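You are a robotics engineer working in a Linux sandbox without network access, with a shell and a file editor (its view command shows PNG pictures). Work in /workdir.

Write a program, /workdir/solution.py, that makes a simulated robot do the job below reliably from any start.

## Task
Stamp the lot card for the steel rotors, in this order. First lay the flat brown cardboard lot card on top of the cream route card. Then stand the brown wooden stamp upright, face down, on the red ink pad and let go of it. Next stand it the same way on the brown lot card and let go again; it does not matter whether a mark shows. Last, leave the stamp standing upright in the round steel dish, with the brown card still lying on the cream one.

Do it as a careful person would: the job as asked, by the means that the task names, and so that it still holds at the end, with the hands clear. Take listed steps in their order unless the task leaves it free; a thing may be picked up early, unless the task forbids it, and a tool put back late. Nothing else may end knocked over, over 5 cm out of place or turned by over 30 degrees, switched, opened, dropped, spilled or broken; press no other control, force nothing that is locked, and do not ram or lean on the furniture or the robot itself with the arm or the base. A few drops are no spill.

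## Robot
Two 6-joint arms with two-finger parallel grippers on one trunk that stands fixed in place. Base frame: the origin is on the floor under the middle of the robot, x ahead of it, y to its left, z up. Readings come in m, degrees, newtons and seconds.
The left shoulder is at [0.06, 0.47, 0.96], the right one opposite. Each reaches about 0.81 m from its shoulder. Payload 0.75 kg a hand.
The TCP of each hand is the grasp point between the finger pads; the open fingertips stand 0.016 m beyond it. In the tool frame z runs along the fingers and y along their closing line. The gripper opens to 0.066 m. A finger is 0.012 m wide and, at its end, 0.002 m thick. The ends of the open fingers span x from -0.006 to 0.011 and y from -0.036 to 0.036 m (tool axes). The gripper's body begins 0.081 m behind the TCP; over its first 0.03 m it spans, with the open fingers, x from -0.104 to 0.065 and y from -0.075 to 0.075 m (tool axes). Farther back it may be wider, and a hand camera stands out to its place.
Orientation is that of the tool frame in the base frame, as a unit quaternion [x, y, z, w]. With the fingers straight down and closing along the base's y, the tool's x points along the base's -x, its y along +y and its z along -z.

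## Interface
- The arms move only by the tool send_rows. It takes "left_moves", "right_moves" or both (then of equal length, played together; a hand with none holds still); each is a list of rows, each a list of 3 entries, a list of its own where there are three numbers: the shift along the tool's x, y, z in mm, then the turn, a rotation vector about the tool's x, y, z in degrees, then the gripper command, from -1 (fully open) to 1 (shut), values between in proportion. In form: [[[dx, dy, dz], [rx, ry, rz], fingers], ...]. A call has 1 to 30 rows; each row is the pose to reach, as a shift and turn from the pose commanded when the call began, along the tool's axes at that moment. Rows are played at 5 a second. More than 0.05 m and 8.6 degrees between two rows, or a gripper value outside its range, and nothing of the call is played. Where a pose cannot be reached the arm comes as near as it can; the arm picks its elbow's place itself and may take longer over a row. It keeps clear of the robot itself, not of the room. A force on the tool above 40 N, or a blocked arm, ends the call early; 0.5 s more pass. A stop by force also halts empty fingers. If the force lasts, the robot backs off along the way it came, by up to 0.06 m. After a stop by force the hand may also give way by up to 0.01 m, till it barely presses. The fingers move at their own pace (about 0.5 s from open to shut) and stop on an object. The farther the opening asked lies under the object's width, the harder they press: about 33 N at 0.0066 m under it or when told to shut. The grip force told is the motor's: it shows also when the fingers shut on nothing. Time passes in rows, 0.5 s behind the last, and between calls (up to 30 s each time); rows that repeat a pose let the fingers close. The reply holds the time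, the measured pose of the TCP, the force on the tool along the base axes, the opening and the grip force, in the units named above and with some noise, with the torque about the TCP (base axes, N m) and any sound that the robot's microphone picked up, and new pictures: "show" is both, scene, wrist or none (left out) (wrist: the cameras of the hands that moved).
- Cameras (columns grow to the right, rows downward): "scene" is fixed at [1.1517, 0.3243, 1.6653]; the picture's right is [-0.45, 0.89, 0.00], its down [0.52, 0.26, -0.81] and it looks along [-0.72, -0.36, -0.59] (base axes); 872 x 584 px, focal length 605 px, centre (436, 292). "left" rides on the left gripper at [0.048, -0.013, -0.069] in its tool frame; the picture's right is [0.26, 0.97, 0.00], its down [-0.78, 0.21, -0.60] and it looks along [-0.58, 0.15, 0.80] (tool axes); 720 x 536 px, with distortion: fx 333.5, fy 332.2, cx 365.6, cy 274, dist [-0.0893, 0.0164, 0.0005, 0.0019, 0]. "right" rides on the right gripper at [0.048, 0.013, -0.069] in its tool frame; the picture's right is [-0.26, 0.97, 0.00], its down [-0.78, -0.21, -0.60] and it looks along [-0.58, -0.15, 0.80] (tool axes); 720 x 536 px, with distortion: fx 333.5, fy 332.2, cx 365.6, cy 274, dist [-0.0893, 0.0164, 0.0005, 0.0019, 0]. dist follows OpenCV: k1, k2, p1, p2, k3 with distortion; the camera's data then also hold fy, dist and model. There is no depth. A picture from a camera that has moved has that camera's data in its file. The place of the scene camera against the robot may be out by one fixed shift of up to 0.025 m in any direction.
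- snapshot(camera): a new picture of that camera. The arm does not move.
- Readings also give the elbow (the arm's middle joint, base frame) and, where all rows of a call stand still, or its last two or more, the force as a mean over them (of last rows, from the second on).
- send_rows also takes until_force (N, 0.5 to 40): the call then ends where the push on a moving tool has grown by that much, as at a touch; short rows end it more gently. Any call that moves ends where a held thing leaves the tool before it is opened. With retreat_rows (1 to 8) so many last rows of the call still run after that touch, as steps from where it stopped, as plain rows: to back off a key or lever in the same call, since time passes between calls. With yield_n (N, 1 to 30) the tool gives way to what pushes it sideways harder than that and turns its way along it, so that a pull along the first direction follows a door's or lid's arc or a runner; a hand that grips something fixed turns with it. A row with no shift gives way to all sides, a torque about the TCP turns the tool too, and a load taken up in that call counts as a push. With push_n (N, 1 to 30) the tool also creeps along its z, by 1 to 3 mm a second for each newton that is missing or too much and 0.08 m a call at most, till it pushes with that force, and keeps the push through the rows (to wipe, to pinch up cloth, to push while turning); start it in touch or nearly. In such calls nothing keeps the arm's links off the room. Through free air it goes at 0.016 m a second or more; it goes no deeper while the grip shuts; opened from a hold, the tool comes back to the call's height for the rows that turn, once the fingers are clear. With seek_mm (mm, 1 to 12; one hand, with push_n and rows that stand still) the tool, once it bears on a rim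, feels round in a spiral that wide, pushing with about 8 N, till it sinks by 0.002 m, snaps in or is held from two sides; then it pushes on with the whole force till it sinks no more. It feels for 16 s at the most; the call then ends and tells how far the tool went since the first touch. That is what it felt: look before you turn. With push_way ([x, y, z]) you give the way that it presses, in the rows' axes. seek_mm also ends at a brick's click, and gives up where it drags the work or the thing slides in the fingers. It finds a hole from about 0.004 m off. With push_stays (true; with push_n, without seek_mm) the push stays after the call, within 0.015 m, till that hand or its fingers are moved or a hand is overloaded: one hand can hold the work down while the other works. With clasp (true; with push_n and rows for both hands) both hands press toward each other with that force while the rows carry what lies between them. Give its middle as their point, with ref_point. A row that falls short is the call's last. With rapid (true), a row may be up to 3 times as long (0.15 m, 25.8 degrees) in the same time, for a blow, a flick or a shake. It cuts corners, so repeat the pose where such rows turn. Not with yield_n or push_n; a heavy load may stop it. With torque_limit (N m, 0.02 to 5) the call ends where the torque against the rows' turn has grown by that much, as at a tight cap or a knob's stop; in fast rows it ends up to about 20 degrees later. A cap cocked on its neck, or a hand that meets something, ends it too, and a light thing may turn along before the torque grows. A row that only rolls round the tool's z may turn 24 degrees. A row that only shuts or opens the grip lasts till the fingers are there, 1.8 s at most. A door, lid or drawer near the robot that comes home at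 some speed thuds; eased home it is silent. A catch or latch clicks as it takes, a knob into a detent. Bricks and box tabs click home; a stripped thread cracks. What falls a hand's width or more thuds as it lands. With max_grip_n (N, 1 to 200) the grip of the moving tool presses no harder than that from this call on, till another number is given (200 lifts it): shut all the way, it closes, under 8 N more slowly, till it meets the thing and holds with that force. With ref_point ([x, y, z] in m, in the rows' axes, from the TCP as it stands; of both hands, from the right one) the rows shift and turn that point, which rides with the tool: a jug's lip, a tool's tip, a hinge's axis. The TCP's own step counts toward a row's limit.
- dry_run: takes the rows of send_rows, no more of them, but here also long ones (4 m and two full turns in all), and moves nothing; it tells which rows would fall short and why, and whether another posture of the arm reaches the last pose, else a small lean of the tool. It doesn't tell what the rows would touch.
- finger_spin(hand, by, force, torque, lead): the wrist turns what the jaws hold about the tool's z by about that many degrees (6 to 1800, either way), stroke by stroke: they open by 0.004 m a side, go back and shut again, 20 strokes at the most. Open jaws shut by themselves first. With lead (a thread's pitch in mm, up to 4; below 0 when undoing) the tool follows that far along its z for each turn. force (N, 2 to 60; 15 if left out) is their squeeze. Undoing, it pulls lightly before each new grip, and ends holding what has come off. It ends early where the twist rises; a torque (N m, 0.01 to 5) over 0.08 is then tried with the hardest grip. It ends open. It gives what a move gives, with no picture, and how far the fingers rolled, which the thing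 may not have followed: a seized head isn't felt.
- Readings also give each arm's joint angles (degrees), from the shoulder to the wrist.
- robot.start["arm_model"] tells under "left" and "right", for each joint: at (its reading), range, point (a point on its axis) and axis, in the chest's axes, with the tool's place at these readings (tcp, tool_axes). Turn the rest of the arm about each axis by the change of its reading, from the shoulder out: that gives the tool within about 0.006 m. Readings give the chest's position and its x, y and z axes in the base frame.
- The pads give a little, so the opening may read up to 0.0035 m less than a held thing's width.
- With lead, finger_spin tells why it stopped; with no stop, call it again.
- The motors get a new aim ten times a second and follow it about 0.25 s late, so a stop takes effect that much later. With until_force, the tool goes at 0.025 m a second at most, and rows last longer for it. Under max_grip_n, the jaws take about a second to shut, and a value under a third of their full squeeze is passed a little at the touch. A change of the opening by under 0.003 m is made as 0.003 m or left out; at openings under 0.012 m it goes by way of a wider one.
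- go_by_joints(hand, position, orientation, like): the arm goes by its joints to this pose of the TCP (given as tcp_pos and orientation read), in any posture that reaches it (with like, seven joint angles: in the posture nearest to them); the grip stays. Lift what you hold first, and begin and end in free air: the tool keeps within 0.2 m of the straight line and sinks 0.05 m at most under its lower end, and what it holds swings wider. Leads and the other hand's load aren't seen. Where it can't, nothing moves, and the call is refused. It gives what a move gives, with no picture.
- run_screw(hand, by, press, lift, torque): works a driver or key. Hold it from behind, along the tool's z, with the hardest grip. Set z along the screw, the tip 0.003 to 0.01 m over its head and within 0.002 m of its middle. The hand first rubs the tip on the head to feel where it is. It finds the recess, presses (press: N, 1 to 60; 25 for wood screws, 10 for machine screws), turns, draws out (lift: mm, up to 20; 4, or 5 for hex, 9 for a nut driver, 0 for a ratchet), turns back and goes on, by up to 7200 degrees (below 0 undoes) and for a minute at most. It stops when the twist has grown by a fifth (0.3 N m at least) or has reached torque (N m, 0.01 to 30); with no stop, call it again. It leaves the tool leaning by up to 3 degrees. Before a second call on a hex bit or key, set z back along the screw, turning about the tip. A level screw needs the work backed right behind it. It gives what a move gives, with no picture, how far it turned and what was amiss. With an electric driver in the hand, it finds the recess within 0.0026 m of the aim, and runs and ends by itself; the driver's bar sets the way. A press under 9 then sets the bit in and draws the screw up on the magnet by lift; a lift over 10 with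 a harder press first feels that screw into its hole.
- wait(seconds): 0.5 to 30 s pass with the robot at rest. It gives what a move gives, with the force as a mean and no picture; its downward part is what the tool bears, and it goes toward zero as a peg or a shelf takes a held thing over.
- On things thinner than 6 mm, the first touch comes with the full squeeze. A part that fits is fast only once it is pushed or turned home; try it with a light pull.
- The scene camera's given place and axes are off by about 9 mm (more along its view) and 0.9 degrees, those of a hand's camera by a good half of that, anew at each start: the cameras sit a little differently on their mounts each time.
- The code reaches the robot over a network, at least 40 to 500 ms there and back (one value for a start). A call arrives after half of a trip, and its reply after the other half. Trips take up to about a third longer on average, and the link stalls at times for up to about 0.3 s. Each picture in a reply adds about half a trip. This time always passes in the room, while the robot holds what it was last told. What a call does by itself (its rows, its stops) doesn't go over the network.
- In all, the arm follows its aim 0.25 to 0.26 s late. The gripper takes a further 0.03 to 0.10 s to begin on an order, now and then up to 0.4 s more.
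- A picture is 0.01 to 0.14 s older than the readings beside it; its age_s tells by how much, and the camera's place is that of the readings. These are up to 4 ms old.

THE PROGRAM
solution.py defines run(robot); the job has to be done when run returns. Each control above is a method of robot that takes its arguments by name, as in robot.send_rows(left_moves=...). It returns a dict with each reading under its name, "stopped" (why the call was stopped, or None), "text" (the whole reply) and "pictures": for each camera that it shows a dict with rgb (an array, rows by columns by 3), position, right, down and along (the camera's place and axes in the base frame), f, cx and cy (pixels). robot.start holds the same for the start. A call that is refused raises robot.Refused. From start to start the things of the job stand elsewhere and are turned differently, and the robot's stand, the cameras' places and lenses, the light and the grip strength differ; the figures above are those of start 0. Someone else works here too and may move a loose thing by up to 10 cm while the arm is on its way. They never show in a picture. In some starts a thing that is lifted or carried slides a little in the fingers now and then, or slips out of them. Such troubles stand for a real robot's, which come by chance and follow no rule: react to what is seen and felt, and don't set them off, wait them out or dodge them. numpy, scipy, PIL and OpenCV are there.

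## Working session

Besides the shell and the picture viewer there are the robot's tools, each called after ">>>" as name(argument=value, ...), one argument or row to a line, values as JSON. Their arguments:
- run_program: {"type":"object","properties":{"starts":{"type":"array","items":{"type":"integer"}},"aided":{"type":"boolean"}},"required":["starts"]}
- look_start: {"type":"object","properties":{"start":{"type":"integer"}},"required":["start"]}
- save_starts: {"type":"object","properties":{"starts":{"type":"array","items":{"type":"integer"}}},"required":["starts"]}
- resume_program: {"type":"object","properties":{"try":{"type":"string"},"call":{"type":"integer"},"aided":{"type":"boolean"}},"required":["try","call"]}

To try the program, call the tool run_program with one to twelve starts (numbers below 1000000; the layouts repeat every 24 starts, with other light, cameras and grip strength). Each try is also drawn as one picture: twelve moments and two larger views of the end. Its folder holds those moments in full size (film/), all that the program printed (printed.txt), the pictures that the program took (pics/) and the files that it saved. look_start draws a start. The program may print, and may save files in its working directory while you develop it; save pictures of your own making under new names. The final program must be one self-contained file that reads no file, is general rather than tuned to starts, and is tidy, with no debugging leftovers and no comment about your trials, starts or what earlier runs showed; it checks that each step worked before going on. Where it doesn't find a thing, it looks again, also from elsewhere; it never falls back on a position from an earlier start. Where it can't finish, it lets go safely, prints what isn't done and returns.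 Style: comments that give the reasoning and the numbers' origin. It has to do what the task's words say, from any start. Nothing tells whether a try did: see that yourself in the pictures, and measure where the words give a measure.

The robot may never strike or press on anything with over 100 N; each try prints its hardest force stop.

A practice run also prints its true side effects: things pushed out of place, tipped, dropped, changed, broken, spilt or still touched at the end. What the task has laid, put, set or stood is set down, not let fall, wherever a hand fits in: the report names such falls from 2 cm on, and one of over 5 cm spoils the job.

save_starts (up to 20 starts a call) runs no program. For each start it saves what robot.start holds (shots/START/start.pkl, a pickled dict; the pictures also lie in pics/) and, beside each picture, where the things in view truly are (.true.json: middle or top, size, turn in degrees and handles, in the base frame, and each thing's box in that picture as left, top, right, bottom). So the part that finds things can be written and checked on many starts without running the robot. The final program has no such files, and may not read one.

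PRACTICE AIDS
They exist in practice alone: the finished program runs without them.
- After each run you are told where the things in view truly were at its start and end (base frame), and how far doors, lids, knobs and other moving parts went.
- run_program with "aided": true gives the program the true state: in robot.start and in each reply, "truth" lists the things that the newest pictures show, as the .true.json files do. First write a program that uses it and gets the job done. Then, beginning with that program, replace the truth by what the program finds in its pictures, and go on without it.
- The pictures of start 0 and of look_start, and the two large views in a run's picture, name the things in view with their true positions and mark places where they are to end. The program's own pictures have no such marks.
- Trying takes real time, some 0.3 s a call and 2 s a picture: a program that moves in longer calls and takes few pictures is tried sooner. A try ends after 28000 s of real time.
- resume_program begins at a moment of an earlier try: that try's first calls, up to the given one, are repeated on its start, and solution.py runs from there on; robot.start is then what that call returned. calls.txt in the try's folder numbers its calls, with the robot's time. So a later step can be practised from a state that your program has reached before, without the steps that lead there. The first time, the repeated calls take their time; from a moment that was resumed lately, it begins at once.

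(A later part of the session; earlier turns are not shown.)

```bash
cd /workdir; ls; wc -l src/*.py; cat src/a_head.py src/b_arm.py src/c_view.py
```

```text
S.py
col.py
dev.py
dl.py
e1.py
e2.py
e3.py
e4.py
e5.py
e6.py
e7.py
e8.py
e9.py
fing.py
fric.py
fric2.py
kin.py
meas.py
mk.sh
mont.py
ortho.py
pics
plan0.py
plt.py
pnp.py
runs
sh.py
shots
solution.py
src
start0
survey.py
t1.py
t2.py
td.py
v1.py
v2.py
v3.py
v4.py
v5.py
v6.py
v7.py
v8.py
v9.py
xlib.py
   61 src/a_head.py
  106 src/b_arm.py
  119 src/c_view.py
  237 src/d_find.py
  119 src/e_hand.py
  179 src/f_card.py
  188 src/g_stamp.py
 1009 total
"""Lay the lot card on the route card, ink the stamp, stamp the card, put the stamp in the dish."""
import copy
from collections import namedtuple

import cv2
import numpy as np
from scipy.ndimage import binary_fill_holes, map_coordinates
from scipy.optimize import least_squares
from scipy.spatial.transform import Rotation

# Heights over the floor (m), measured in the pictures.
TABLE = 0.800
ROTOR_TOP = 1.018       # five rotors of 0.0436 m on the table
UP = np.array([0.0, 0.0, 1.0])


class Trouble(Exception):
    """A step cannot be finished."""


def turn(vector):
    """Rotation matrix of a rotation vector in radians."""
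    return cv2.Rodrigues(np.asarray(vector, float))[0]


def spin(degrees):
    """Rotation about the vertical."""
    return turn(np.radians(degrees) * UP)


def rotvec(matrix):
    return Rotation.from_matrix(matrix).as_rotvec()


def way(heading):
    """Level unit vector, heading in degrees from the base's x toward its y."""
    return spin(heading)[:, 0]


def heading_of(vector):
    return np.degrees(np.arctan2(vector[1], vector[0]))


def wrap(degrees, period=360.0):
    return (degrees + period / 2) % period - period / 2


def gap(a, b):
    """Distance of two points as seen from above."""
    return np.hypot(a[0] - b[0], a[1] - b[1])


def at_height(point, z):
    return np.array([point[0], point[1], z])


def tool_frame(heading, pitch, roll=0.0):
    """Tool axes with the fingers along a heading and pitched down; at roll 0 they close level."""
    return spin(heading) @ turn([0, np.radians(90 + pitch), 0]) @ spin(roll)


# ---------------------------------------------------------------------------------- the arms

UPPER_ARM, FOREARM, HAND = 0.3058, 0.300, 0.200     # lengths between the axes of arm_model
FULL_OPENING = 0.066
# Joint limits of arm_model less a margin, with the shoulder and elbow counted from the straight
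# arm (11.2 degrees off their readings). The elbow stays bent: from about 25 degrees down, the
# joints' friction alone reads as the 40 N that stop a move.
JOINT_MIN = np.array([-165, -85, 33, -165, 12, -165])
JOINT_MAX = np.array([165, 77, 155, 165, 122, 165])
LEAST_ELBOW = 28.0


class Arm:
    """One arm, moved in the poses that it reads and with its joints' lag made up for."""

    def __init__(self, robot, side):
        self.robot, self.side = robot, side
        self.shoulder = np.add(robot.start["chest position"],
                               robot.start["arm_model"][side]["point"][1])
        self.q = None
        self.read(robot.start)
        self.lag = np.zeros(6)          # commanded less measured joint angles
        self.opening = FULL_OPENING     # as commanded

    def read(self, reply):
        self.p = np.array(reply[self.side + "_tcp_pos"])
        self.R = Rotation.from_quat(reply[self.side + "_orientation"]).as_matrix()
        self.width = reply[self.side + "_gripper_width"]
        self.q = self.joints(self.p, self.R)

    def joints(self, p, R, least_elbow=0.0):
        """Joint angles for a tool pose, elbow up; a pose out of reach is drawn toward the shoulder."""
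        wrist = p - HAND * R[:, 2] - self.shoulder
        cosine = (wrist @ wrist - UPPER_ARM ** 2 - FOREARM ** 2) / (2 * UPPER_ARM * FOREARM)
        elbow = np.arccos(np.clip(cosine, -1, np.cos(np.radians(least_elbow))))
        lean = (np.arctan2(np.hypot(wrist[0], wrist[1]), wrist[2])
                - np.arctan2(FOREARM * np.sin(elbow), UPPER_ARM + FOREARM * np.cos(elbow)))
        swing = np.arctan2(wrist[1], wrist[0])
        W = (turn([0, 0, swing]) @ turn([0, lean + elbow, 0])).T @ R
        return np.degrees([swing, lean, elbow, np.arctan2(W[1, 2], W[0, 2]),
                           np.arccos(np.clip(W[2, 2], -1, 1)), np.arctan2(W[2, 1], -W[2, 0])])

    def pose(self, q):
        upper = spin(q[0]) @ turn([0, np.radians(q[1]), 0])
        fore = upper @ turn([0, np.radians(q[2]), 0])
        R = fore @ spin(q[3]) @ turn([0, np.radians(q[4]), 0]) @ spin(q[5])
        return self.shoulder + UPPER_ARM * upper[:, 2] + FOREARM * fore[:, 2] + HAND * R[:, 2], R

    def reaches(self, p, R):
        q = self.joints(p, R)
        return bool(np.all(q > JOINT_MIN) and np.all(q < JOINT_MAX))

    @staticmethod
    def lag_band(q):
        """How far each joint trails its command going backward and forward (degrees, measured
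        in free air). The shoulder's friction and sag grow with the wrist's distance."""
        out = (UPPER_ARM * np.sin(np.radians(q[1])) + FOREARM * np.sin(np.radians(q[1] + q[2])))
        return (np.array([-0.2, 0.2 - 5.2 * out, -0.65, -0.15, -0.35, -0.25]),
                np.array([0.2, 1.05 - 2.0 * out, 0.65, 0.15, 0.35, 0.25]))

    def play(self, path, touching=False, fixed_lag=None):
        """Pass through (position, axes, opening) samples, one a row. False if a stop ended it."""
        while path:
            q, lag = self.q, self.lag
            start = last = self.pose(q + lag)
            rows = []
            while path and len(rows) < 28:
                (p, R, self.opening), path = path[0], path[1:]
                goal = self.joints(p, R, LEAST_ELBOW)
                # A joint that turns back crosses its whole band within 0.4 degrees of travel.
                low, high = self.lag_band(goal) if fixed_lag is None else (fixed_lag, fixed_lag)
                q, lag = goal, np.clip(lag + wrap(goal - q) * (high - low) / 0.4, low, high)
                aim = self.pose(q + lag)
                # Crossing the band can make a row too long for send_rows; it is then split.
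                shift, twist = aim[0] - last[0], rotvec(last[1].T @ aim[1])
                parts = 1 + int(max(np.linalg.norm(shift) / 0.049, np.linalg.norm(twist) / 0.149))
                for k in np.arange(1, parts + 1) / parts:
                    rows.append([(1000 * start[1].T @ (last[0] + k * shift - start[0])).tolist(),
                                 np.degrees(rotvec(start[1].T @ last[1] @ turn(k * twist))).tolist(),
                                 float(1 - 2 * self.opening / FULL_OPENING)])
                last = aim
            reply = self.robot.send_rows(**{self.side + "_moves": rows})
            before = self.q
            self.read(reply)
            if reply["stopped"]:
                self.lag = np.zeros(6)      # a stop sets the command to the measured pose
                return False
            self.lag = wrap(q + lag - self.q)
            if not touching:
                # A joint that has slid freely stands at its band's edge, whatever was reckoned.
                slid = np.abs(wrap(self.q - before)) > 0.5
                self.lag = np.where(slid, lag, np.clip(self.lag, *self.lag_band(self.q)))
        return True

    def line(self, p, R, opening, step, start=None):
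        """Samples on the straight way to a pose, at most a step and 6 degrees apart."""
        p0, R0 = start or (self.p, self.R)
        twist = rotvec(R0.T @ R)
        n = 1 + int(max(np.linalg.norm(p - p0) / step, np.degrees(np.linalg.norm(twist)) / 6))
        return [(p0 + k * (p - p0), R0 @ turn(k * twist), opening) for k in np.arange(1, n + 1) / n]

    def move(self, p, R=None, opening=None, step=0.015):
        return self.play(self.line(p, self.R if R is None else R,
                                   self.opening if opening is None else opening, step))


# ---------------------------------------------------------------------------------- pictures

def box(x, y, z):
    """Corners of a box given by its three spans."""
    return np.array([[a, b, c] for a in x for b in y for c in z], float)


def ring(radius, z, n=24):
    angle = np.arange(n) * 2 * np.pi / n
    return np.stack([radius * np.cos(angle), radius * np.sin(angle), np.full(n, z)], 1)


def disc(radius):
    return cv2.getStructuringElement(cv2.MORPH_ELLIPSE, (2 * radius + 1, 2 * radius + 1))


def grow(mask, radius):
    """Widen a mask by so many pixels, or narrow it if they are below 0."""
    change = cv2.dilate if radius > 0 else cv2.erode
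    return change(mask.astype(np.uint8), disc(abs(int(radius)))) > 0


def sample(image, pixels):
    """Bilinear values of an image at (column, row) points."""
    return map_coordinates(image, [pixels[..., 1], pixels[..., 0]], float, order=1, mode="nearest")


def edge_distance(mask):
    """Distance in pixels from the border of a mask, below 0 inside it."""
    inside = cv2.distanceTransform(mask.astype(np.uint8), cv2.DIST_L2, 5)
    outside = cv2.distanceTransform((~mask).astype(np.uint8), cv2.DIST_L2, 5)
    return cv2.GaussianBlur(np.where(mask, 0.5 - inside, outside - 0.5).clip(-200, 200), (0, 0), 1)


class View:
    """A picture freed of distortion and colour cast, with the place of its camera."""

    def __init__(self, picture, tcp):
        rgb = np.asarray(picture["rgb"], np.uint8)
        K = np.array([[picture["f"], 0, picture["cx"]],
                      [0, picture.get("fy", picture["f"]), picture["cy"]], [0, 0, 1.0]])
        border = 50         # room for what the barrel distortion had pulled into the picture
        self.K = K + [[0, 0, border], [0, 0, border], [0, 0, 0]]
        size = (rgb.shape[1] + 2 * border, rgb.shape[0] + 2 * border)
        u, v = cv2.initUndistortRectifyMap(K, np.array(picture.get("dist", [0.0] * 5), float),
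                                           None, self.K, size, cv2.CV_32FC1)
        self.rgb = cv2.remap(rgb, u, v, cv2.INTER_CUBIC, borderMode=cv2.BORDER_REPLICATE)
        self.hidden = (u < 1) | (v < 1) | (u > rgb.shape[1] - 2) | (v > rgb.shape[0] - 2)
        self.origin = np.array(picture["position"], float)
        self.axes = np.array([picture["right"], picture["down"], picture["along"]], float).T
        self.tcp, self.lean, self.rise = tcp, np.eye(3), 0.0

        # Colour as log(red / green) and log(green / blue), which the brightness leaves alone.
        # Table, steel and fingers are grey and fill most of any picture, so they give the cast.
        smooth = cv2.GaussianBlur(self.rgb.astype(np.float32), (0, 0), 1.0)
        self.bright = smooth.max(2)
        colour = -np.diff(np.log(smooth + 4), axis=2)
        greys, cast = colour[(self.bright > 40) & (self.bright < 250)][::20], np.zeros(2)
        for within in (0.3, 0.15, 0.08):
            near = greys[np.linalg.norm(greys - cast, axis=1) < within]
            cast = np.median(near, 0) if len(near) else cast
        self.red, self.yellow = np.moveaxis(colour - cast, 2, 0)
        self.hue = np.degrees(np.arctan2(self.yellow, self.red))
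        self.strength = np.hypot(self.red, self.yellow) * (self.bright > 25)

    def corrected(self, tilt, rise):
        """The same picture from a hand that is truly tilted about its TCP and higher."""
        view = copy.copy(self)
        view.lean, view.rise = turn([tilt[0], tilt[1], 0]), rise
        view.origin = self.tcp + view.lean @ (self.origin - self.tcp) + rise * UP
        view.axes = view.lean @ self.axes
        return view

    def depths(self, points):
        return (points - self.origin) @ self.axes[:, 2]

    def pixels(self, points):
        local = (points - self.origin) @ self.axes
        return (local[..., :2] / np.maximum(local[..., 2:], 1e-3) * np.diag(self.K)[:2]
                + self.K[:2, 2])

    def shows(self, points):
        """Which of the points lie in the picture and are not hidden by the hand."""
        pixels = self.pixels(points)
        return (self.depths(points) > 0.01) & (map_coordinates(
            self.hidden, [pixels[..., 1], pixels[..., 0]], order=0, cval=True) == 0)

    def plan(self, image, level):
        """An image of this view laid out on a level grid; also where the grid can be seen."""
        pixels = self.pixels(level).astype(np.float32)
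        return cv2.remap(image.astype(np.float32), pixels, None, cv2.INTER_LINEAR), self.shows(level)

    def outlines(self, parts):
        """The outline of each part: a flat polygon as it is, a solid by its convex hull."""
        return [part if np.linalg.matrix_rank(part - part[0], 1e-6) < 3 else
                part[cv2.convexHull(self.pixels(part).astype(np.float32), returnPoints=False)[:, 0]]
                for part in parts]

    def draw(self, parts):
        mask = np.zeros(self.hidden.shape, np.uint8)
        for outline in self.outlines(parts):
            corners = np.round(16 * self.pixels(outline).clip(-1e4, 1e4)).astype(np.int32)
            cv2.fillPoly(mask, [corners], 1, shift=4)
        return mask > 0

    def contour(self, parts, anywhere=False):
        """Points 3 pixels apart on the parts' common silhouette, where it can be seen."""
        points = []
        for outline in self.outlines(parts):
            closed = np.vstack([outline, outline[:1]])
            pixels = self.pixels(closed).clip(-2e3, 2e3)
            length = np.r_[0, np.cumsum(np.linalg.norm(np.diff(pixels, axis=0), axis=1))]
            steps = np.arange(0, length[-1], 3.0)
            points.append(np.stack([np.interp(steps, length, c) for c in closed.T], 1))
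        points = np.vstack(points)
        inner = grow(self.draw(parts), -2).astype(np.float32)
        return points[(self.shows(points) | anywhere) & (sample(inner, self.pixels(points)) < 0.5)]
```

```bash
cd /workdir; cat src/d_find.py
```

```text
# ---------------------------------------------------------------------------------- the things

# Shapes in metres, measured in close pictures. Each has its origin in the middle of its foot and
# its x along its long side.
CARD_THICKNESS, PAD_HEIGHT, DISH_HEIGHT = 0.003, 0.014, 0.042
CARD_OUTLINE = np.array([       # the long side toward -y is torn
    [-0.074, 0.048], [-0.048, 0.048], [-0.020, 0.0435], [0.073, 0.0425], [0.0745, -0.043],
    [0.060, -0.0445], [0.045, -0.0425], [0.026, -0.0465], [0.013, -0.044], [-0.006, -0.047],
    [-0.020, -0.045], [-0.036, -0.047], [-0.050, -0.053], [-0.067, -0.0545], [-0.067, -0.028],
    [-0.070, -0.016], [-0.0685, 0.007]])
CARD = [np.c_[CARD_OUTLINE, np.full(len(CARD_OUTLINE), CARD_THICKNESS)]]
PAD = [box([-0.05, 0.05], [-0.035, 0.035], [0, PAD_HEIGHT])]
PAD_OUTLINE = PAD[0][[0, 2, 6, 4], :2]
KNOB_RADIUS, KNOB_HEIGHT = 0.0137, 0.056     # the knob is widest here
KNOB_RINGS = [(0.0065, 0.040), (0.0108, 0.047), (0.0138, 0.054), (0.0124, 0.066), (0.0062, 0.070)]
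HANDLE = [np.vstack([ring(r, z) for r, z in KNOB_RINGS]),
          np.vstack([ring(0.0054, 0.0175), ring(0.0064, 0.040)])]
BLOCK = [box([-0.024, 0.024], [-0.014, 0.014], [0, 0.018])]
DISH_RIM, DISH_FLOOR, ROTOR_RADIUS, BORE_RADIUS = 0.074, 0.066, 0.0405, 0.012     # radii
# The route card's print as (x from, x to, y from, y to, darkness): heading, steps, entries.
ROUTE_ROWS = 0.026 - 0.0123 * np.arange(6)
ROUTE_PRINT = ([(-0.064, 0.001, 0.0365, 0.0435, 1.0), (0.009, 0.065, 0.0375, 0.0425, 1.0)]
               + [(-0.063, -0.018, y - 0.0025, y + 0.0025, 0.7) for y in ROUTE_ROWS]
               + [(-0.007, 0.014, y - 0.0025, y + 0.0025, 0.5) for y in ROUTE_ROWS[:5]])

# A thing that was found: the middle of its foot, its turn in degrees, how sure that is (0 to 1),
# and the view as corrected by it.
Found = namedtuple("Found", "p yaw score view")


def placed(shape, p, yaw):
    return [part @ spin(yaw).T + p for part in shape]


def level_grid(centre, half, z, cell):
    """Points of a level grid round a centre; rows run along x and columns along y."""
    x, y = (c + np.arange(-int(h / cell), int(h / cell) + 1) * cell
            for c, h in zip(centre[:2], np.broadcast_to(half, 2)))
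    return np.stack(np.broadcast_arrays(x[:, None], y, z), -1)


def correlate(image, kernel):
    return cv2.filter2D(image.astype(np.float32), -1, kernel.astype(np.float32),
                        borderType=cv2.BORDER_CONSTANT)


def scan(view, image, pattern, centre, half, z, yaws, cell=0.004):
    """The best match of a flat pattern, given as (polygon, value) pairs, in an image laid out at
    height z. Only what can be seen is compared, and a match counts less the less is seen."""
    radius = max(np.linalg.norm(polygon, axis=1).max() for polygon, _ in pattern) + 0.012
    grid, n = level_grid(centre, np.add(half, radius), z, cell), int(radius / cell)
    plan, seen = view.plan(image, grid)
    plan, inside = plan * seen, disc(n)
    count = np.maximum(correlate(seen, inside), 1)
    total = correlate(plan, inside)
    spread = np.maximum(correlate(plan ** 2, inside) - total ** 2 / count, 0) + 1e-3 * count
    best = Found(None, 0.0, -1.0, view)
    for yaw in yaws:
        fine = np.zeros((4 * (2 * n + 1),) * 2, np.float32)
        for polygon, value in pattern:
            corners = (polygon @ spin(yaw)[:2, :2].T / cell + n + 0.5) * 4 - 0.5
            cv2.fillPoly(fine, [np.round(corners[:, ::-1]).astype(np.int32)], value)
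        kernel = cv2.GaussianBlur(cv2.resize(fine, inside.shape, interpolation=cv2.INTER_AREA),
                                  (0, 0), 0.8) * inside
        weight = correlate(seen, kernel)
        own = np.maximum(correlate(seen, kernel ** 2) - weight ** 2 / count, 1e-3)
        score = ((correlate(plan, kernel) - total * weight / count) / np.sqrt(spread * own)
                 * np.sqrt(np.maximum(weight, 0) / kernel.sum()))[n:-n, n:-n]
        row, column = np.unravel_index(score.argmax(), score.shape)
        if score[row, column] > best.score:
            best = Found(grid[n + row, n + column], float(yaw), float(score[row, column]), view)
    return best


def fit(view, shape, mask, p, yaw, tilt_error=3.0, height_error=0.01):
    """Fit a shape that stands at a known height to the border of a mask.

    The hand's true tilt and height are fitted with it, held near their readings by the errors
    expected of them. The score is the share of the outline that lies on the border, times the
    share of the inside that the mask fills; it drops where much is hidden or far from expected."""
    edge, z = edge_distance(mask), p[2]
    unit = np.array([0.03, 0.03, 20.0, np.radians(tilt_error), np.radians(tilt_error), height_error])
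    first = np.array([p[0], p[1], yaw, 0, 0, 0])

    def state(x):
        x = first + x * unit
        return np.array([x[0], x[1], z]), x[2], view.corrected(x[3:5], x[5])

    def misfit(x, points, soft):
        p, yaw, seen = state(x)
        off = sample(edge, seen.pixels(points @ spin(yaw).T + p)) / soft
        # Far-off points lose their pull. Neighbours share their errors, so that the whole
        # outline counts as about 36 measurements.
        return np.r_[np.sign(off) * np.sqrt(np.log1p(off ** 2) * 36 / len(off)), x]

    x = np.zeros(6)
    for soft in (6.0, 2.5, 1.0, 1.0):
        p, yaw, seen = state(x)
        points = seen.contour(placed(shape, p, yaw))
        if len(points) < 12:
            return Found(p, yaw, 0.0, view)
        x = least_squares(misfit, x, args=((points - p) @ spin(yaw), soft), max_nfev=15).x
    p, yaw, seen = state(x)
    parts = placed(shape, p, yaw)
    points, inside = seen.contour(parts), seen.draw(parts) & ~view.hidden
    if len(points) < 12 or not inside.any():
        return Found(p, yaw, 0.0, view)
    on_border = np.mean(np.abs(sample(edge, seen.pixels(points))) < 1.5 + len(points) / 150)
    in_sight = min(1.0, 1.4 * len(points) / len(seen.contour(parts, anywhere=True)))
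    likely = np.exp(-0.5 * max(np.abs(x).max() - 2.5, 0) ** 2)
    return Found(p, yaw, float(on_border * mask[inside].mean() * in_sight * likely), seen)


def coloured(view, hues, strength):
    """Pixels within a span of hues, with specks taken off and holes (writing, glints) filled."""
    mask = (view.hue > hues[0]) & (view.hue < hues[1]) & (view.strength > strength)
    return binary_fill_holes(grow(grow(mask, -1), 1))


# Hues and strengths in all lights: pad -3 degrees and 0.86, knob 17 to 33 and 0.47, lot card 49
# (up to 83 where it is overexposed) and 0.30, stamp block and boxes 50 to 56 and 0.45.
def card_mask(view):
    mask = (view.hue > 36) & (view.hue < 100) & (view.strength > 0.17) & (view.yellow < 0.32)
    return binary_fill_holes(grow(grow(grow(mask, 1), -3), 2))


def find_slab(view, shape, outline, mask, centre, half, z, yaw, flips, errors):
    """A flat thing lying at height z, turned about as told or in any way. A part of a rectangle
    also matches it crosswise, so the best match of that kind is fitted too."""
    def rough(yaws):
        return scan(view, mask, [(outline, 1.0)], centre, half, z + shape[0][:, 2].mean(), yaws)

    first = rough(range(0, 180, 10) if yaw is None else yaw + np.arange(-15, 16, 5))
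    if first.score < 0.35:
        return None
    starts = [first] if yaw is not None else [first, rough(first.yaw + np.arange(50, 131, 10))]
    found = max((fit(view, shape, mask, at_height(start.p, z), start.yaw + flip, **errors)
                 for start in starts for flip in flips), key=lambda f: f.score)
    return found if found.score > 0.5 else None


def find_card(view, centre, half, z, yaw=None, **errors):
    flips = (0, 180) if yaw is None else (0,)
    return find_slab(view, CARD, CARD_OUTLINE, card_mask(view), centre, half, z, yaw, flips, errors)


def find_pad(view, centre, half, **errors):
    mask = coloured(view, (-20, 9), 0.25)
    return find_slab(view, PAD, PAD_OUTLINE, mask, centre, half, TABLE, None, (0,), errors)


def find_stamp(view, centre, half, z, **errors):
    """The stamp standing upright at height z, by its red-brown handle."""
    mask = coloured(view, (9, 38), 0.2)
    # The knob is the thickest part of the handle, so the deepest point of each patch is tried.
    depth = cv2.distanceTransform((mask & ~view.hidden).astype(np.uint8), cv2.DIST_L2, 5)
    count, labels = cv2.connectedComponents((depth > 3).astype(np.uint8))
    fits = []
    for label in range(1, count):
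        row, column = np.unravel_index((depth * (labels == label)).argmax(), depth.shape)
        ray = view.axes @ np.linalg.solve(view.K, [column, row, 1.0])
        by_size = KNOB_RADIUS * view.K[0, 0] / depth[row, column]
        by_height = (z + KNOB_HEIGHT - view.origin[2]) / min(ray[2], -0.01)
        if abs((by_size - by_height) * ray[2]) > 0.02 + 0.35 * by_size:
            continue
        # From afar the height tells the distance best, from near by the size.
        for knob in (view.origin + distance * ray for distance in (by_size, by_height)):
            if np.all(np.abs(knob[:2] - centre[:2]) < half):
                fits.append(fit(view, HANDLE, mask, at_height(knob, z), 0.0, **errors))
    found = max(fits, key=lambda f: f.score, default=None)
    return found if found and found.score > 0.5 else None


def find_route_card(view, centre, half):
    """The cream card can be as white as the table, so it is found by the layout of its print."""
    grey = cv2.GaussianBlur(view.rgb.astype(np.float32).mean(2), (0, 0), 0.7)
    stroke = 0.003 * view.K[0, 0] / max(view.origin[2] - TABLE, 0.1)    # pixels, at the most
    paper = cv2.morphologyEx(grey, cv2.MORPH_CLOSE, disc(int(stroke) + 1))
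    ink = cv2.GaussianBlur((1 - grey / (paper + 1)).clip(0, 0.4), (0, 0), 0.6 * stroke)
    # Dark and coloured things have fine dark lines of their own.
    bare = copy.copy(view)
    other = (paper < 0.55 * np.percentile(paper[~view.hidden], 85)) | (view.strength > 0.24)
    bare.hidden = view.hidden | grow(grow(other, -2), 6)
    pattern = [(np.array([[a, c], [b, c], [b, d], [a, d]]), v) for a, b, c, d, v in ROUTE_PRINT]
    rough = scan(bare, 8 * ink, pattern, centre, half, TABLE, range(0, 360, 8), 0.003)
    if rough.p is None:
        return None
    found = scan(bare, 8 * ink, pattern, rough.p, 0.015, TABLE, rough.yaw + np.arange(-8, 9, 2), 0.002)
    return found if found.score > 0.3 else None


def find_dish(view, centre, half, **errors):
    """Bare steel has no colour of its own; the dish is found by the circles of rim and floor."""
    cell, n = 0.002, 42
    x, y = np.mgrid[-n:n + 1, -n:n + 1] * cell
    radial = np.exp(2j * np.arctan2(y, x))
    grey, score = np.log(view.bright + 4), 0
    for z, radius, share in ((TABLE + DISH_HEIGHT, DISH_RIM, 0.65), (TABLE + 0.004, DISH_FLOOR, 0.35)):
        grid = level_grid(centre, np.add(half, n * cell), z, cell)
        plan, seen = view.plan(grey, grid)
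        slope = np.gradient(plan, axis=0) + 1j * np.gradient(plan, axis=1)
        # Doubled angles make a dark and a bright side of an edge count alike.
        power = cv2.GaussianBlur(np.abs(slope).astype(np.float32) ** 2, (0, 0), 1.2) + 0.02 ** 2
        field = slope ** 2 / power * grow(seen, -1)
        bands = [np.exp(-((np.hypot(x, y) - radius * scale) / 0.0025) ** 2)
                 for scale in (0.94, 0.97, 1.0, 1.03, 1.06)]     # the hand's height is uncertain
        circle = np.max([(correlate(field.real, band * radial.real)
                          + correlate(field.imag, band * radial.imag)) / band.sum()
                         for band in bands], 0)
        score = score + share * cv2.GaussianBlur(cv2.dilate(circle, disc(1)), (0, 0), 1)[n:-n, n:-n]
    row, column = np.unravel_index(score.argmax(), score.shape)
    found = Found(at_height(grid[n + row, n + column], TABLE), 0.0, float(score[row, column]), view)
    return found if found.score > 0.15 else None


def find_rotors(view, centre, half):
    """Middles of the rotor tops: a dark bore with bright steel on every side of it."""
    cell, n = 0.002, 18
    x, y = np.mgrid[-n:n + 1, -n:n + 1] * cell
    grid = level_grid(centre, np.add(half, n * cell), ROTOR_TOP, cell)
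    plan, seen = view.plan(np.log(view.bright + 10), grid)

    def mean(patch):
        count = correlate(seen, patch)
        return np.where(count > 0.5 * patch.sum(), correlate(plan * seen, patch) / (count + 1e-6), np.nan)

    # The gaps between the stacks are dark too, but they run out in dark lines, so the darkest of
    # 16 sectors is compared. Gaps then reach a contrast of 0.4, near bores 0.6 to 2.
    radius, sector = np.hypot(x, y), np.floor(np.arctan2(y, x) * 8 / np.pi) % 16
    face = (radius > BORE_RADIUS + 0.004) & (radius < BORE_RADIUS + 0.012)
    sides = np.array([mean(face & (sector == k)) for k in range(16)])
    bore = mean(radius < BORE_RADIUS - 0.001)
    contrast = np.where(np.isnan(sides).sum(0) < 5, np.fmin.reduce(sides) - bore, 0)
    contrast = cv2.GaussianBlur(np.nan_to_num(contrast), (0, 0), 1)
    return grid[(contrast > 0.55) & (contrast >= cv2.dilate(contrast, disc(int(0.06 / cell))))]
```

```bash
cd /workdir; cat src/e_hand.py src/f_card.py
```

```text
# ---------------------------------------------------------------------------------- the hands

FINGERTIP = 0.016       # beyond the TCP
# Line of sight from the camera, in tool axes, into the half of the picture that has no fingers.
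CLEAR_SIGHT = np.array([-0.25, 0.0, 0.97])
CAMERA = np.array([0.048, 0.0, -0.069])


def finger_shapes(opening, length):
    """Both fingers from their tips back, in tool axes; the wedge was fitted to their pictures."""
    return [np.vstack([box([-0.0034, 0.0062], side * (opening / 2 + np.array([0, 0.003])), [FINGERTIP]),
                       box([-0.0034 - 0.174 * length, 0.0062 + 0.213 * length],
                           side * (opening / 2 + np.array([0, 0.003 + 0.377 * length])),
                           [FINGERTIP - length])]) for side in (-1, 1)]


# Points of the open gripper in tool axes, as the other hand's camera measured it: fingers, rail,
# motor housing, camera stalk and wrist, each by its corners and the points midway between them.
GRIPPER = np.vstack([(part[:, None] + part).reshape(-1, 3) / 2 for part in (
    finger_shapes(FULL_OPENING, 0.097) + [box([-0.035, 0.035], [-0.075, 0.075], [-0.11, -0.081]),
                                          box([-0.115, -0.035], [-0.025, 0.025], [-0.14, -0.09]),
                                          box([0.03, 0.065], [-0.035, 0.035], [-0.11, -0.06]),
                                          box([-0.035, 0.035], [-0.035, 0.035], [-0.23, -0.11])])])


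class Hand(Arm):
    """An arm with its gripper and camera."""

    def __init__(self, robot, side):
        super().__init__(robot, side)
        self.mount = np.zeros(3)    # true less given place of the camera, in tool axes
        self.brightest = None
        self.held = []              # shape of what the fingers hold, in tool axes

    def look(self):
        return self.view(self.robot.snapshot(camera=self.side))

    def view(self, reply):
        """The view in a reply, with the fingers and what they hold marked as hidden."""
        view = View(reply["pictures"][self.side], self.p)
        view.origin = view.origin + self.R @ self.mount
        knuckles = [box([-0.022, 0.024], side * (self.width / 2 + np.array([0, 0.04])),
                        [-0.075, -0.04]) for side in (-1, 1)]
        parts = finger_shapes(self.width, 0.075) + knuckles + self.held
        view.hidden = view.hidden | grow(view.draw([self.p + part @ self.R.T for part in parts]), 7)
        return view

    def calibrate(self, view):
        """Find the camera's place on its mount from the open fingertips in a new view.

        What has stayed dark in all such views so far is finger, whatever lay behind it."""
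        light = view.bright / np.percentile(view.bright, 90)
        self.brightest = light if self.brightest is None else np.maximum(self.brightest, light)
        edge = edge_distance(self.brightest < 0.62)
        fingers = [self.p + part @ self.R.T for part in finger_shapes(self.width, 0.05)]
        points = view.contour(fingers, anywhere=True)
        points = points[(points - self.p) @ self.R[:, 2] > -0.006]

        def misfit(mount):
            return sample(edge, view.pixels(points - ((mount - self.mount) @ self.R.T)[..., None, :]))

        steps = np.arange(-0.012, 0.0121, 0.002)    # three times the mounts' scatter
        tries = np.stack(np.meshgrid(steps, steps, steps), -1).reshape(-1, 3)
        first = tries[np.minimum(np.abs(misfit(tries)), 10).mean(1).argmin()]
        best = least_squares(misfit, first, x_scale=0.003, loss="cauchy")
        if np.median(np.abs(best.fun)) < 1.5:
            self.mount = best.x

    def bearing(self, point):
        """The heading from the shoulder to a point, along which the arm reaches farthest."""
        return heading_of(point - self.shoulder)

    def vantage(self, point, distance, pitch, heading, sight=CLEAR_SIGHT):
        """A pose that shows a point from so far, at this pitch or the steepest one in reach."""
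        for pitch in np.arange(pitch, 34, -5):
            R = tool_frame(heading, pitch)
            p = point - R @ (CAMERA + distance * sight)
            if self.reaches(p, R):
                break
        return p, R

    def travel(self, p, R, height, opening=None):
        """Go up to a height, across and down to a pose. False if a stop ended it."""
        opening = self.opening if opening is None else opening
        path, start = [], (self.p, self.R)
        for goal in ((at_height(self.p, max(self.p[2], height)), self.R),
                     (at_height(p, max(p[2], height)), R), (p, R)):
            if np.linalg.norm(goal[0] - start[0]) > 0.002 or goal[1] is not start[1]:
                path, start = path + self.line(*goal, opening, 0.02, start), goal
        return self.play(path)

    def set_fingers(self, opening, rows):
        """Open or shut over so many rows and stand till the fingers are there. Commanded to the
        middle of their friction, the joints neither creep nor spring when a load comes off."""
        widths = list(np.linspace(self.width, opening, rows + 1)[1:]) + [opening] * 3
        return self.play([(self.p, self.R, width) for width in widths], touching=True,
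                         fixed_lag=np.mean(self.lag_band(self.q), 0))

    def touch_down(self, p, R, doubt):
        """Lower the hand onto something that it should meet at p, give or take the doubt.
        Gives the height at which the touch began, or None.

        The force readings are mostly friction, so a touch is told by the hand staying behind
        its aim. In free air that wavers by 1 mm; 3.5 mm mean a push of about 5 N."""
        if not self.move(p + doubt * UP, R, step=0.008):
            return None
        top, R, lag = self.p, self.R, self.lag
        least, free = 0.0, top[2]
        for z in np.arange(top[2] - 0.003, p[2] - doubt - 0.015, -0.003):
            if not self.play([(at_height(top, z), R, self.opening)], touching=True, fixed_lag=lag):
                return None
            least = min(least, self.p[2] - z)
            if self.p[2] - z < least + 0.001:
                free = self.p[2]
            elif self.p[2] - z > least + 0.0035:
                return max(min(free, self.p[2] + 0.008), self.p[2])
        return None


# ---------------------------------------------------------------------------------- the lot card

CARD_HALF_WIDTH = 0.045
PINCH_DEPTH = 0.012     # of the TCP inside the card's edge
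OVER_ROTORS = ROTOR_TOP + 0.09
LAY_PITCH = 70.0        # any flatter, and the open gripper's rail would come near the table


class CardWork:
    """The lot card cannot be pinched off the rotors where it lies. It is dragged until it juts
    out over their front row, taken by its faces, and lowered onto the route card."""

    def __init__(self, hand):
        self.hand = hand
        self.rotors = np.empty((0, 3))

    def study(self, guess):
        """Look at the card on the rotors and at the rotors in front of it."""
        hand, heading = self.hand, self.hand.bearing(guess)
        hand.travel(*hand.vantage(guess - 0.06 * way(heading), 0.28, 65, heading), OVER_ROTORS,
                    FULL_OPENING)
        card = find_card(hand.look(), guess, 0.16, ROTOR_TOP)
        if card:
            # Rotors that the card now covers are kept, shifted as those are that both views show.
            seen = find_rotors(card.view, card.p, (0.2, 0.25))
            shifts = seen[:, None] - self.rotors
            same = np.linalg.norm(shifts, axis=2) < 0.03
            shift = np.median(shifts[same], 0) if same.any() else 0
            self.rotors = np.vstack([seen, self.rotors[~same.any(0)] + shift])
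        return card

    def notches(self):
        """Between neighbours of the front row: the middle of their common tangent, over which
        the card would tip, and the level direction from there into the stack."""
        front = sorted((r for r in self.rotors if not any(
            other[0] < r[0] - 0.03 and abs(other[1] - r[1]) < 0.07 for other in self.rotors)),
            key=lambda r: r[1])
        for a, b in zip(front, front[1:]):
            inward = way(heading_of(b - a) - 90)
            if gap(a, b) < 2.5 * ROTOR_RADIUS and inward[0] > 0.8:
                yield (a + b) / 2 - ROTOR_RADIUS * inward, inward

    def facing(self, card):
        """The heading square to the card's long sides that lies nearest to the one the wrist
        likes: level fingers have to point well to the right of the arm's own direction."""
        liked = self.hand.bearing(card.p) - 40
        return liked + wrap(card.yaw + 90 - liked, 180)

    def pinch_pose(self, centre, heading, room):
        """Where level fingers can take a card by its near side and keep so much room from the
        rotors: (position, axes, offset along the side), or None."""
        R = tool_frame(heading, 2, -90)
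        for offset in (0.0, -0.01, 0.01, -0.02, 0.02):
            p = centre - (CARD_HALF_WIDTH - PINCH_DEPTH) * way(heading) + offset * way(heading + 90)
            low = GRIPPER[GRIPPER[:, 1] > -0.01] @ R.T + p
            if (np.linalg.norm((low[:, None] - self.rotors)[..., :2], axis=2).min() > ROTOR_RADIUS + room
                    and all(self.hand.reaches(p - back * way(heading) + up * UP, R)
                            for back, up in ((0, 0), (0.06, 0), (0.08, 0.09)))):
                return p, R, offset
        return None

    def plan_drag(self, card):
        """The least shift and twist after which the card can be pinched. Its middle stays
        14 mm behind the tipping line, which is three times the error of finding either."""
        plans = [(tangent + 0.014 * inward - card.p, twist)
                 for tangent, inward in self.notches() for twist in range(-90, 91, 10)]
        plans.sort(key=lambda plan: np.linalg.norm(plan[0]) + 0.004 * abs(plan[1]))
        for shift, twist in plans:
            if self.pinch_pose(card.p + shift, self.facing(card) + twist, 0.014):
                return shift, twist
        raise Trouble("no place at the rotors' front where the lot card could be taken")

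    def drag(self, card, shift, twist):
        """Set both fingertips on the card, which follows their rubber, and move them."""
        hand, heading = self.hand, self.hand.bearing(card.p)
        tip = np.array([0.006, 0, FINGERTIP])
        # Behind the middle the fingers cannot tip the card; nearer points serve to reach it.
        # Under 45 degrees the camera's stalk would touch.
        for ahead, pitch in ((0.010, 55), (0.010, 50), (-0.005, 50), (-0.02, 50), (-0.03, 45)):
            R = tool_frame(heading, pitch)
            offset = ahead * way(heading) + CARD_THICKNESS * UP - R @ tip
            if hand.reaches(card.p + offset + 0.01 * way(heading) + 0.02 * UP, R):
                break
        else:
            raise Trouble("the lot card is out of reach")
        hand.travel(card.p + offset - 0.10 * way(heading) + 0.08 * UP, R, card.p[2] + 0.09, 0.04)
        near = find_card(hand.look(), card.p, 0.06, card.p[2])
        if near is None or gap(near.p, card.p) > 0.035:
            return
        p = near.p + offset - near.view.rise * UP
        hand.move(p + 0.03 * UP, R)
        if hand.touch_down(p, R, 0.012):
            # In short strokes, since the height that the arm reads changes with its posture.
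            strokes = 1 + int(max(np.linalg.norm(shift) / 0.03, abs(twist) / 10))
            for k in np.arange(1, strokes + 1) / strokes:
                depth = hand.p[2] - 0.007
                if not hand.play(hand.line(at_height(p + k * shift, depth), spin(k * twist) @ R, 0.04,
                                           0.004, (at_height(hand.p, depth), hand.R)), touching=True):
                    break
        hand.move(hand.p + 0.04 * UP, step=0.008)

    def pinch(self, card, p, R, offset):
        """Take the jutting card by its faces. Gives its middle in tool axes and its turn about
        the tool's y, or None."""
        hand, facing = self.hand, self.facing(card)
        ahead, left = way(facing), way(facing + 90)
        # Heading first and pitch second keeps the wrist away from its straight posture.
        hand.travel(p - 0.07 * ahead + 0.12 * UP, tool_frame(facing, 55, -90), OVER_ROTORS, 0.0)
        # The hand is off in another way in this posture, so it is aimed anew, from where the
        # card's left end shows. The card's seeming turn tells the error of the hand's heading.
        hand.move(p - 0.07 * ahead + 0.10 * UP, R)
        seen = find_card(hand.look(), card.p, 0.05, ROTOR_TOP, card.yaw, tilt_error=5)
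        if seen is None:
            return None
        skew = wrap(card.yaw - seen.yaw)
        error = spin(skew) @ seen.view.lean
        centre = hand.p + spin(skew) @ (seen.p - hand.p) + (CARD_THICKNESS / 2 - seen.view.rise) * UP
        # A little high, the lower finger lifts the card; low, the upper one would tip it.
        p = centre - (CARD_HALF_WIDTH - PINCH_DEPTH) * ahead + offset * left + 0.003 * UP
        for askew in np.linspace(0, skew, 5):
            R = error.T @ tool_frame(facing + askew, 0, -90)
            if hand.reaches(p, R) and hand.reaches(p - 0.06 * ahead, R):
                break
        hand.move(p - 0.06 * ahead + 0.06 * UP, R, FULL_OPENING)
        if hand.move(p - 0.06 * ahead, R) and hand.move(p, R, step=0.006):
            hand.set_fingers(0.0, rows=8)
            if self.holding():
                return (centre - hand.p) @ (error @ hand.R) * [1, 0, 1], np.radians(askew)
            hand.set_fingers(FULL_OPENING, rows=4)
        hand.move(p - 0.07 * ahead, R, step=0.008)
        hand.move(p - 0.07 * ahead + 0.12 * UP, R)
        return None

    def holding(self):
        return self.hand.width > 0.0007     # the 3 mm card reads about 2 mm, empty fingers 0

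    def lay_pose(self, route, middle, skew):
        """The pose in which the held card's far edge stands on that of the route card."""
        heading = float(np.clip(wrap(route.yaw + 90 - 10, 180) + 10, -15, 45))
        R = tool_frame(heading, LAY_PITCH, -90)
        edge = route.p + (CARD_HALF_WIDTH - 0.005) * way(heading)   # it slides on as it is laid
        turned = R @ turn([0, -skew, 0])
        return edge - CARD_HALF_WIDTH * R[:, 2] - turned @ middle, turned, heading

    def lay(self, route, middle, skew):
        """Carry the card to the route card and lay it down. Gives the route card as last seen."""
        hand = self.hand
        hand.held = [box([-0.08, 0.08], [-0.004, 0.004], [-0.05, 0.05]) + middle]
        p, R, heading = self.lay_pose(route, middle, skew)
        # Level and low over the rotors until past their end; only there is it swung down.
        over = hand.p + 0.02 * UP + [0.03, 0, 0]
        past = np.array([over[0], max(over[1], p[1] - 0.08), over[2]])
        if not (hand.move(hand.p + 0.02 * UP, step=0.006) and hand.move(over) and hand.move(past)
                and hand.move(at_height(p, over[2]), R) and hand.move(p + 0.10 * UP, R)):
            return route
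        for _ in range(2):
            seen = find_route_card(hand.look(), route.p, 0.14)
            if seen is None:
                raise Trouble("the route card is not to be seen")
            route = seen
            p, R, heading = self.lay_pose(route, middle, skew)
            if gap(p, hand.p) < 0.02 or not hand.move(p + 0.10 * UP, R):
                break
        touch = self.holding() and hand.move(p + 0.04 * UP, R) and hand.touch_down(p, R, 0.015)
        if not touch:
            return route
        # The card leans back onto the lower finger as that opens, to asin(33 / 90) = 21 degrees
        # under its pitch. Its near edge is then lowered on the circle about the far one till the
        # fingertip is 10 mm over the table, and slides down the finger as that is drawn back.
        # The height that was felt and the one that was reckoned are about equally sure.
        p, ahead = at_height(hand.p, (touch + p[2]) / 2), way(heading)
        hand.set_fingers(FULL_OPENING, rows=12)
        hand.held = []
        hand.move(p - 0.022 * ahead - 0.036 * UP, R, step=0.004)
        hand.move(p - 0.047 * ahead - 0.036 * UP, R, step=0.002)
        hand.move(p - 0.050 * ahead + 0.08 * UP, R, step=0.01)
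        return route
```

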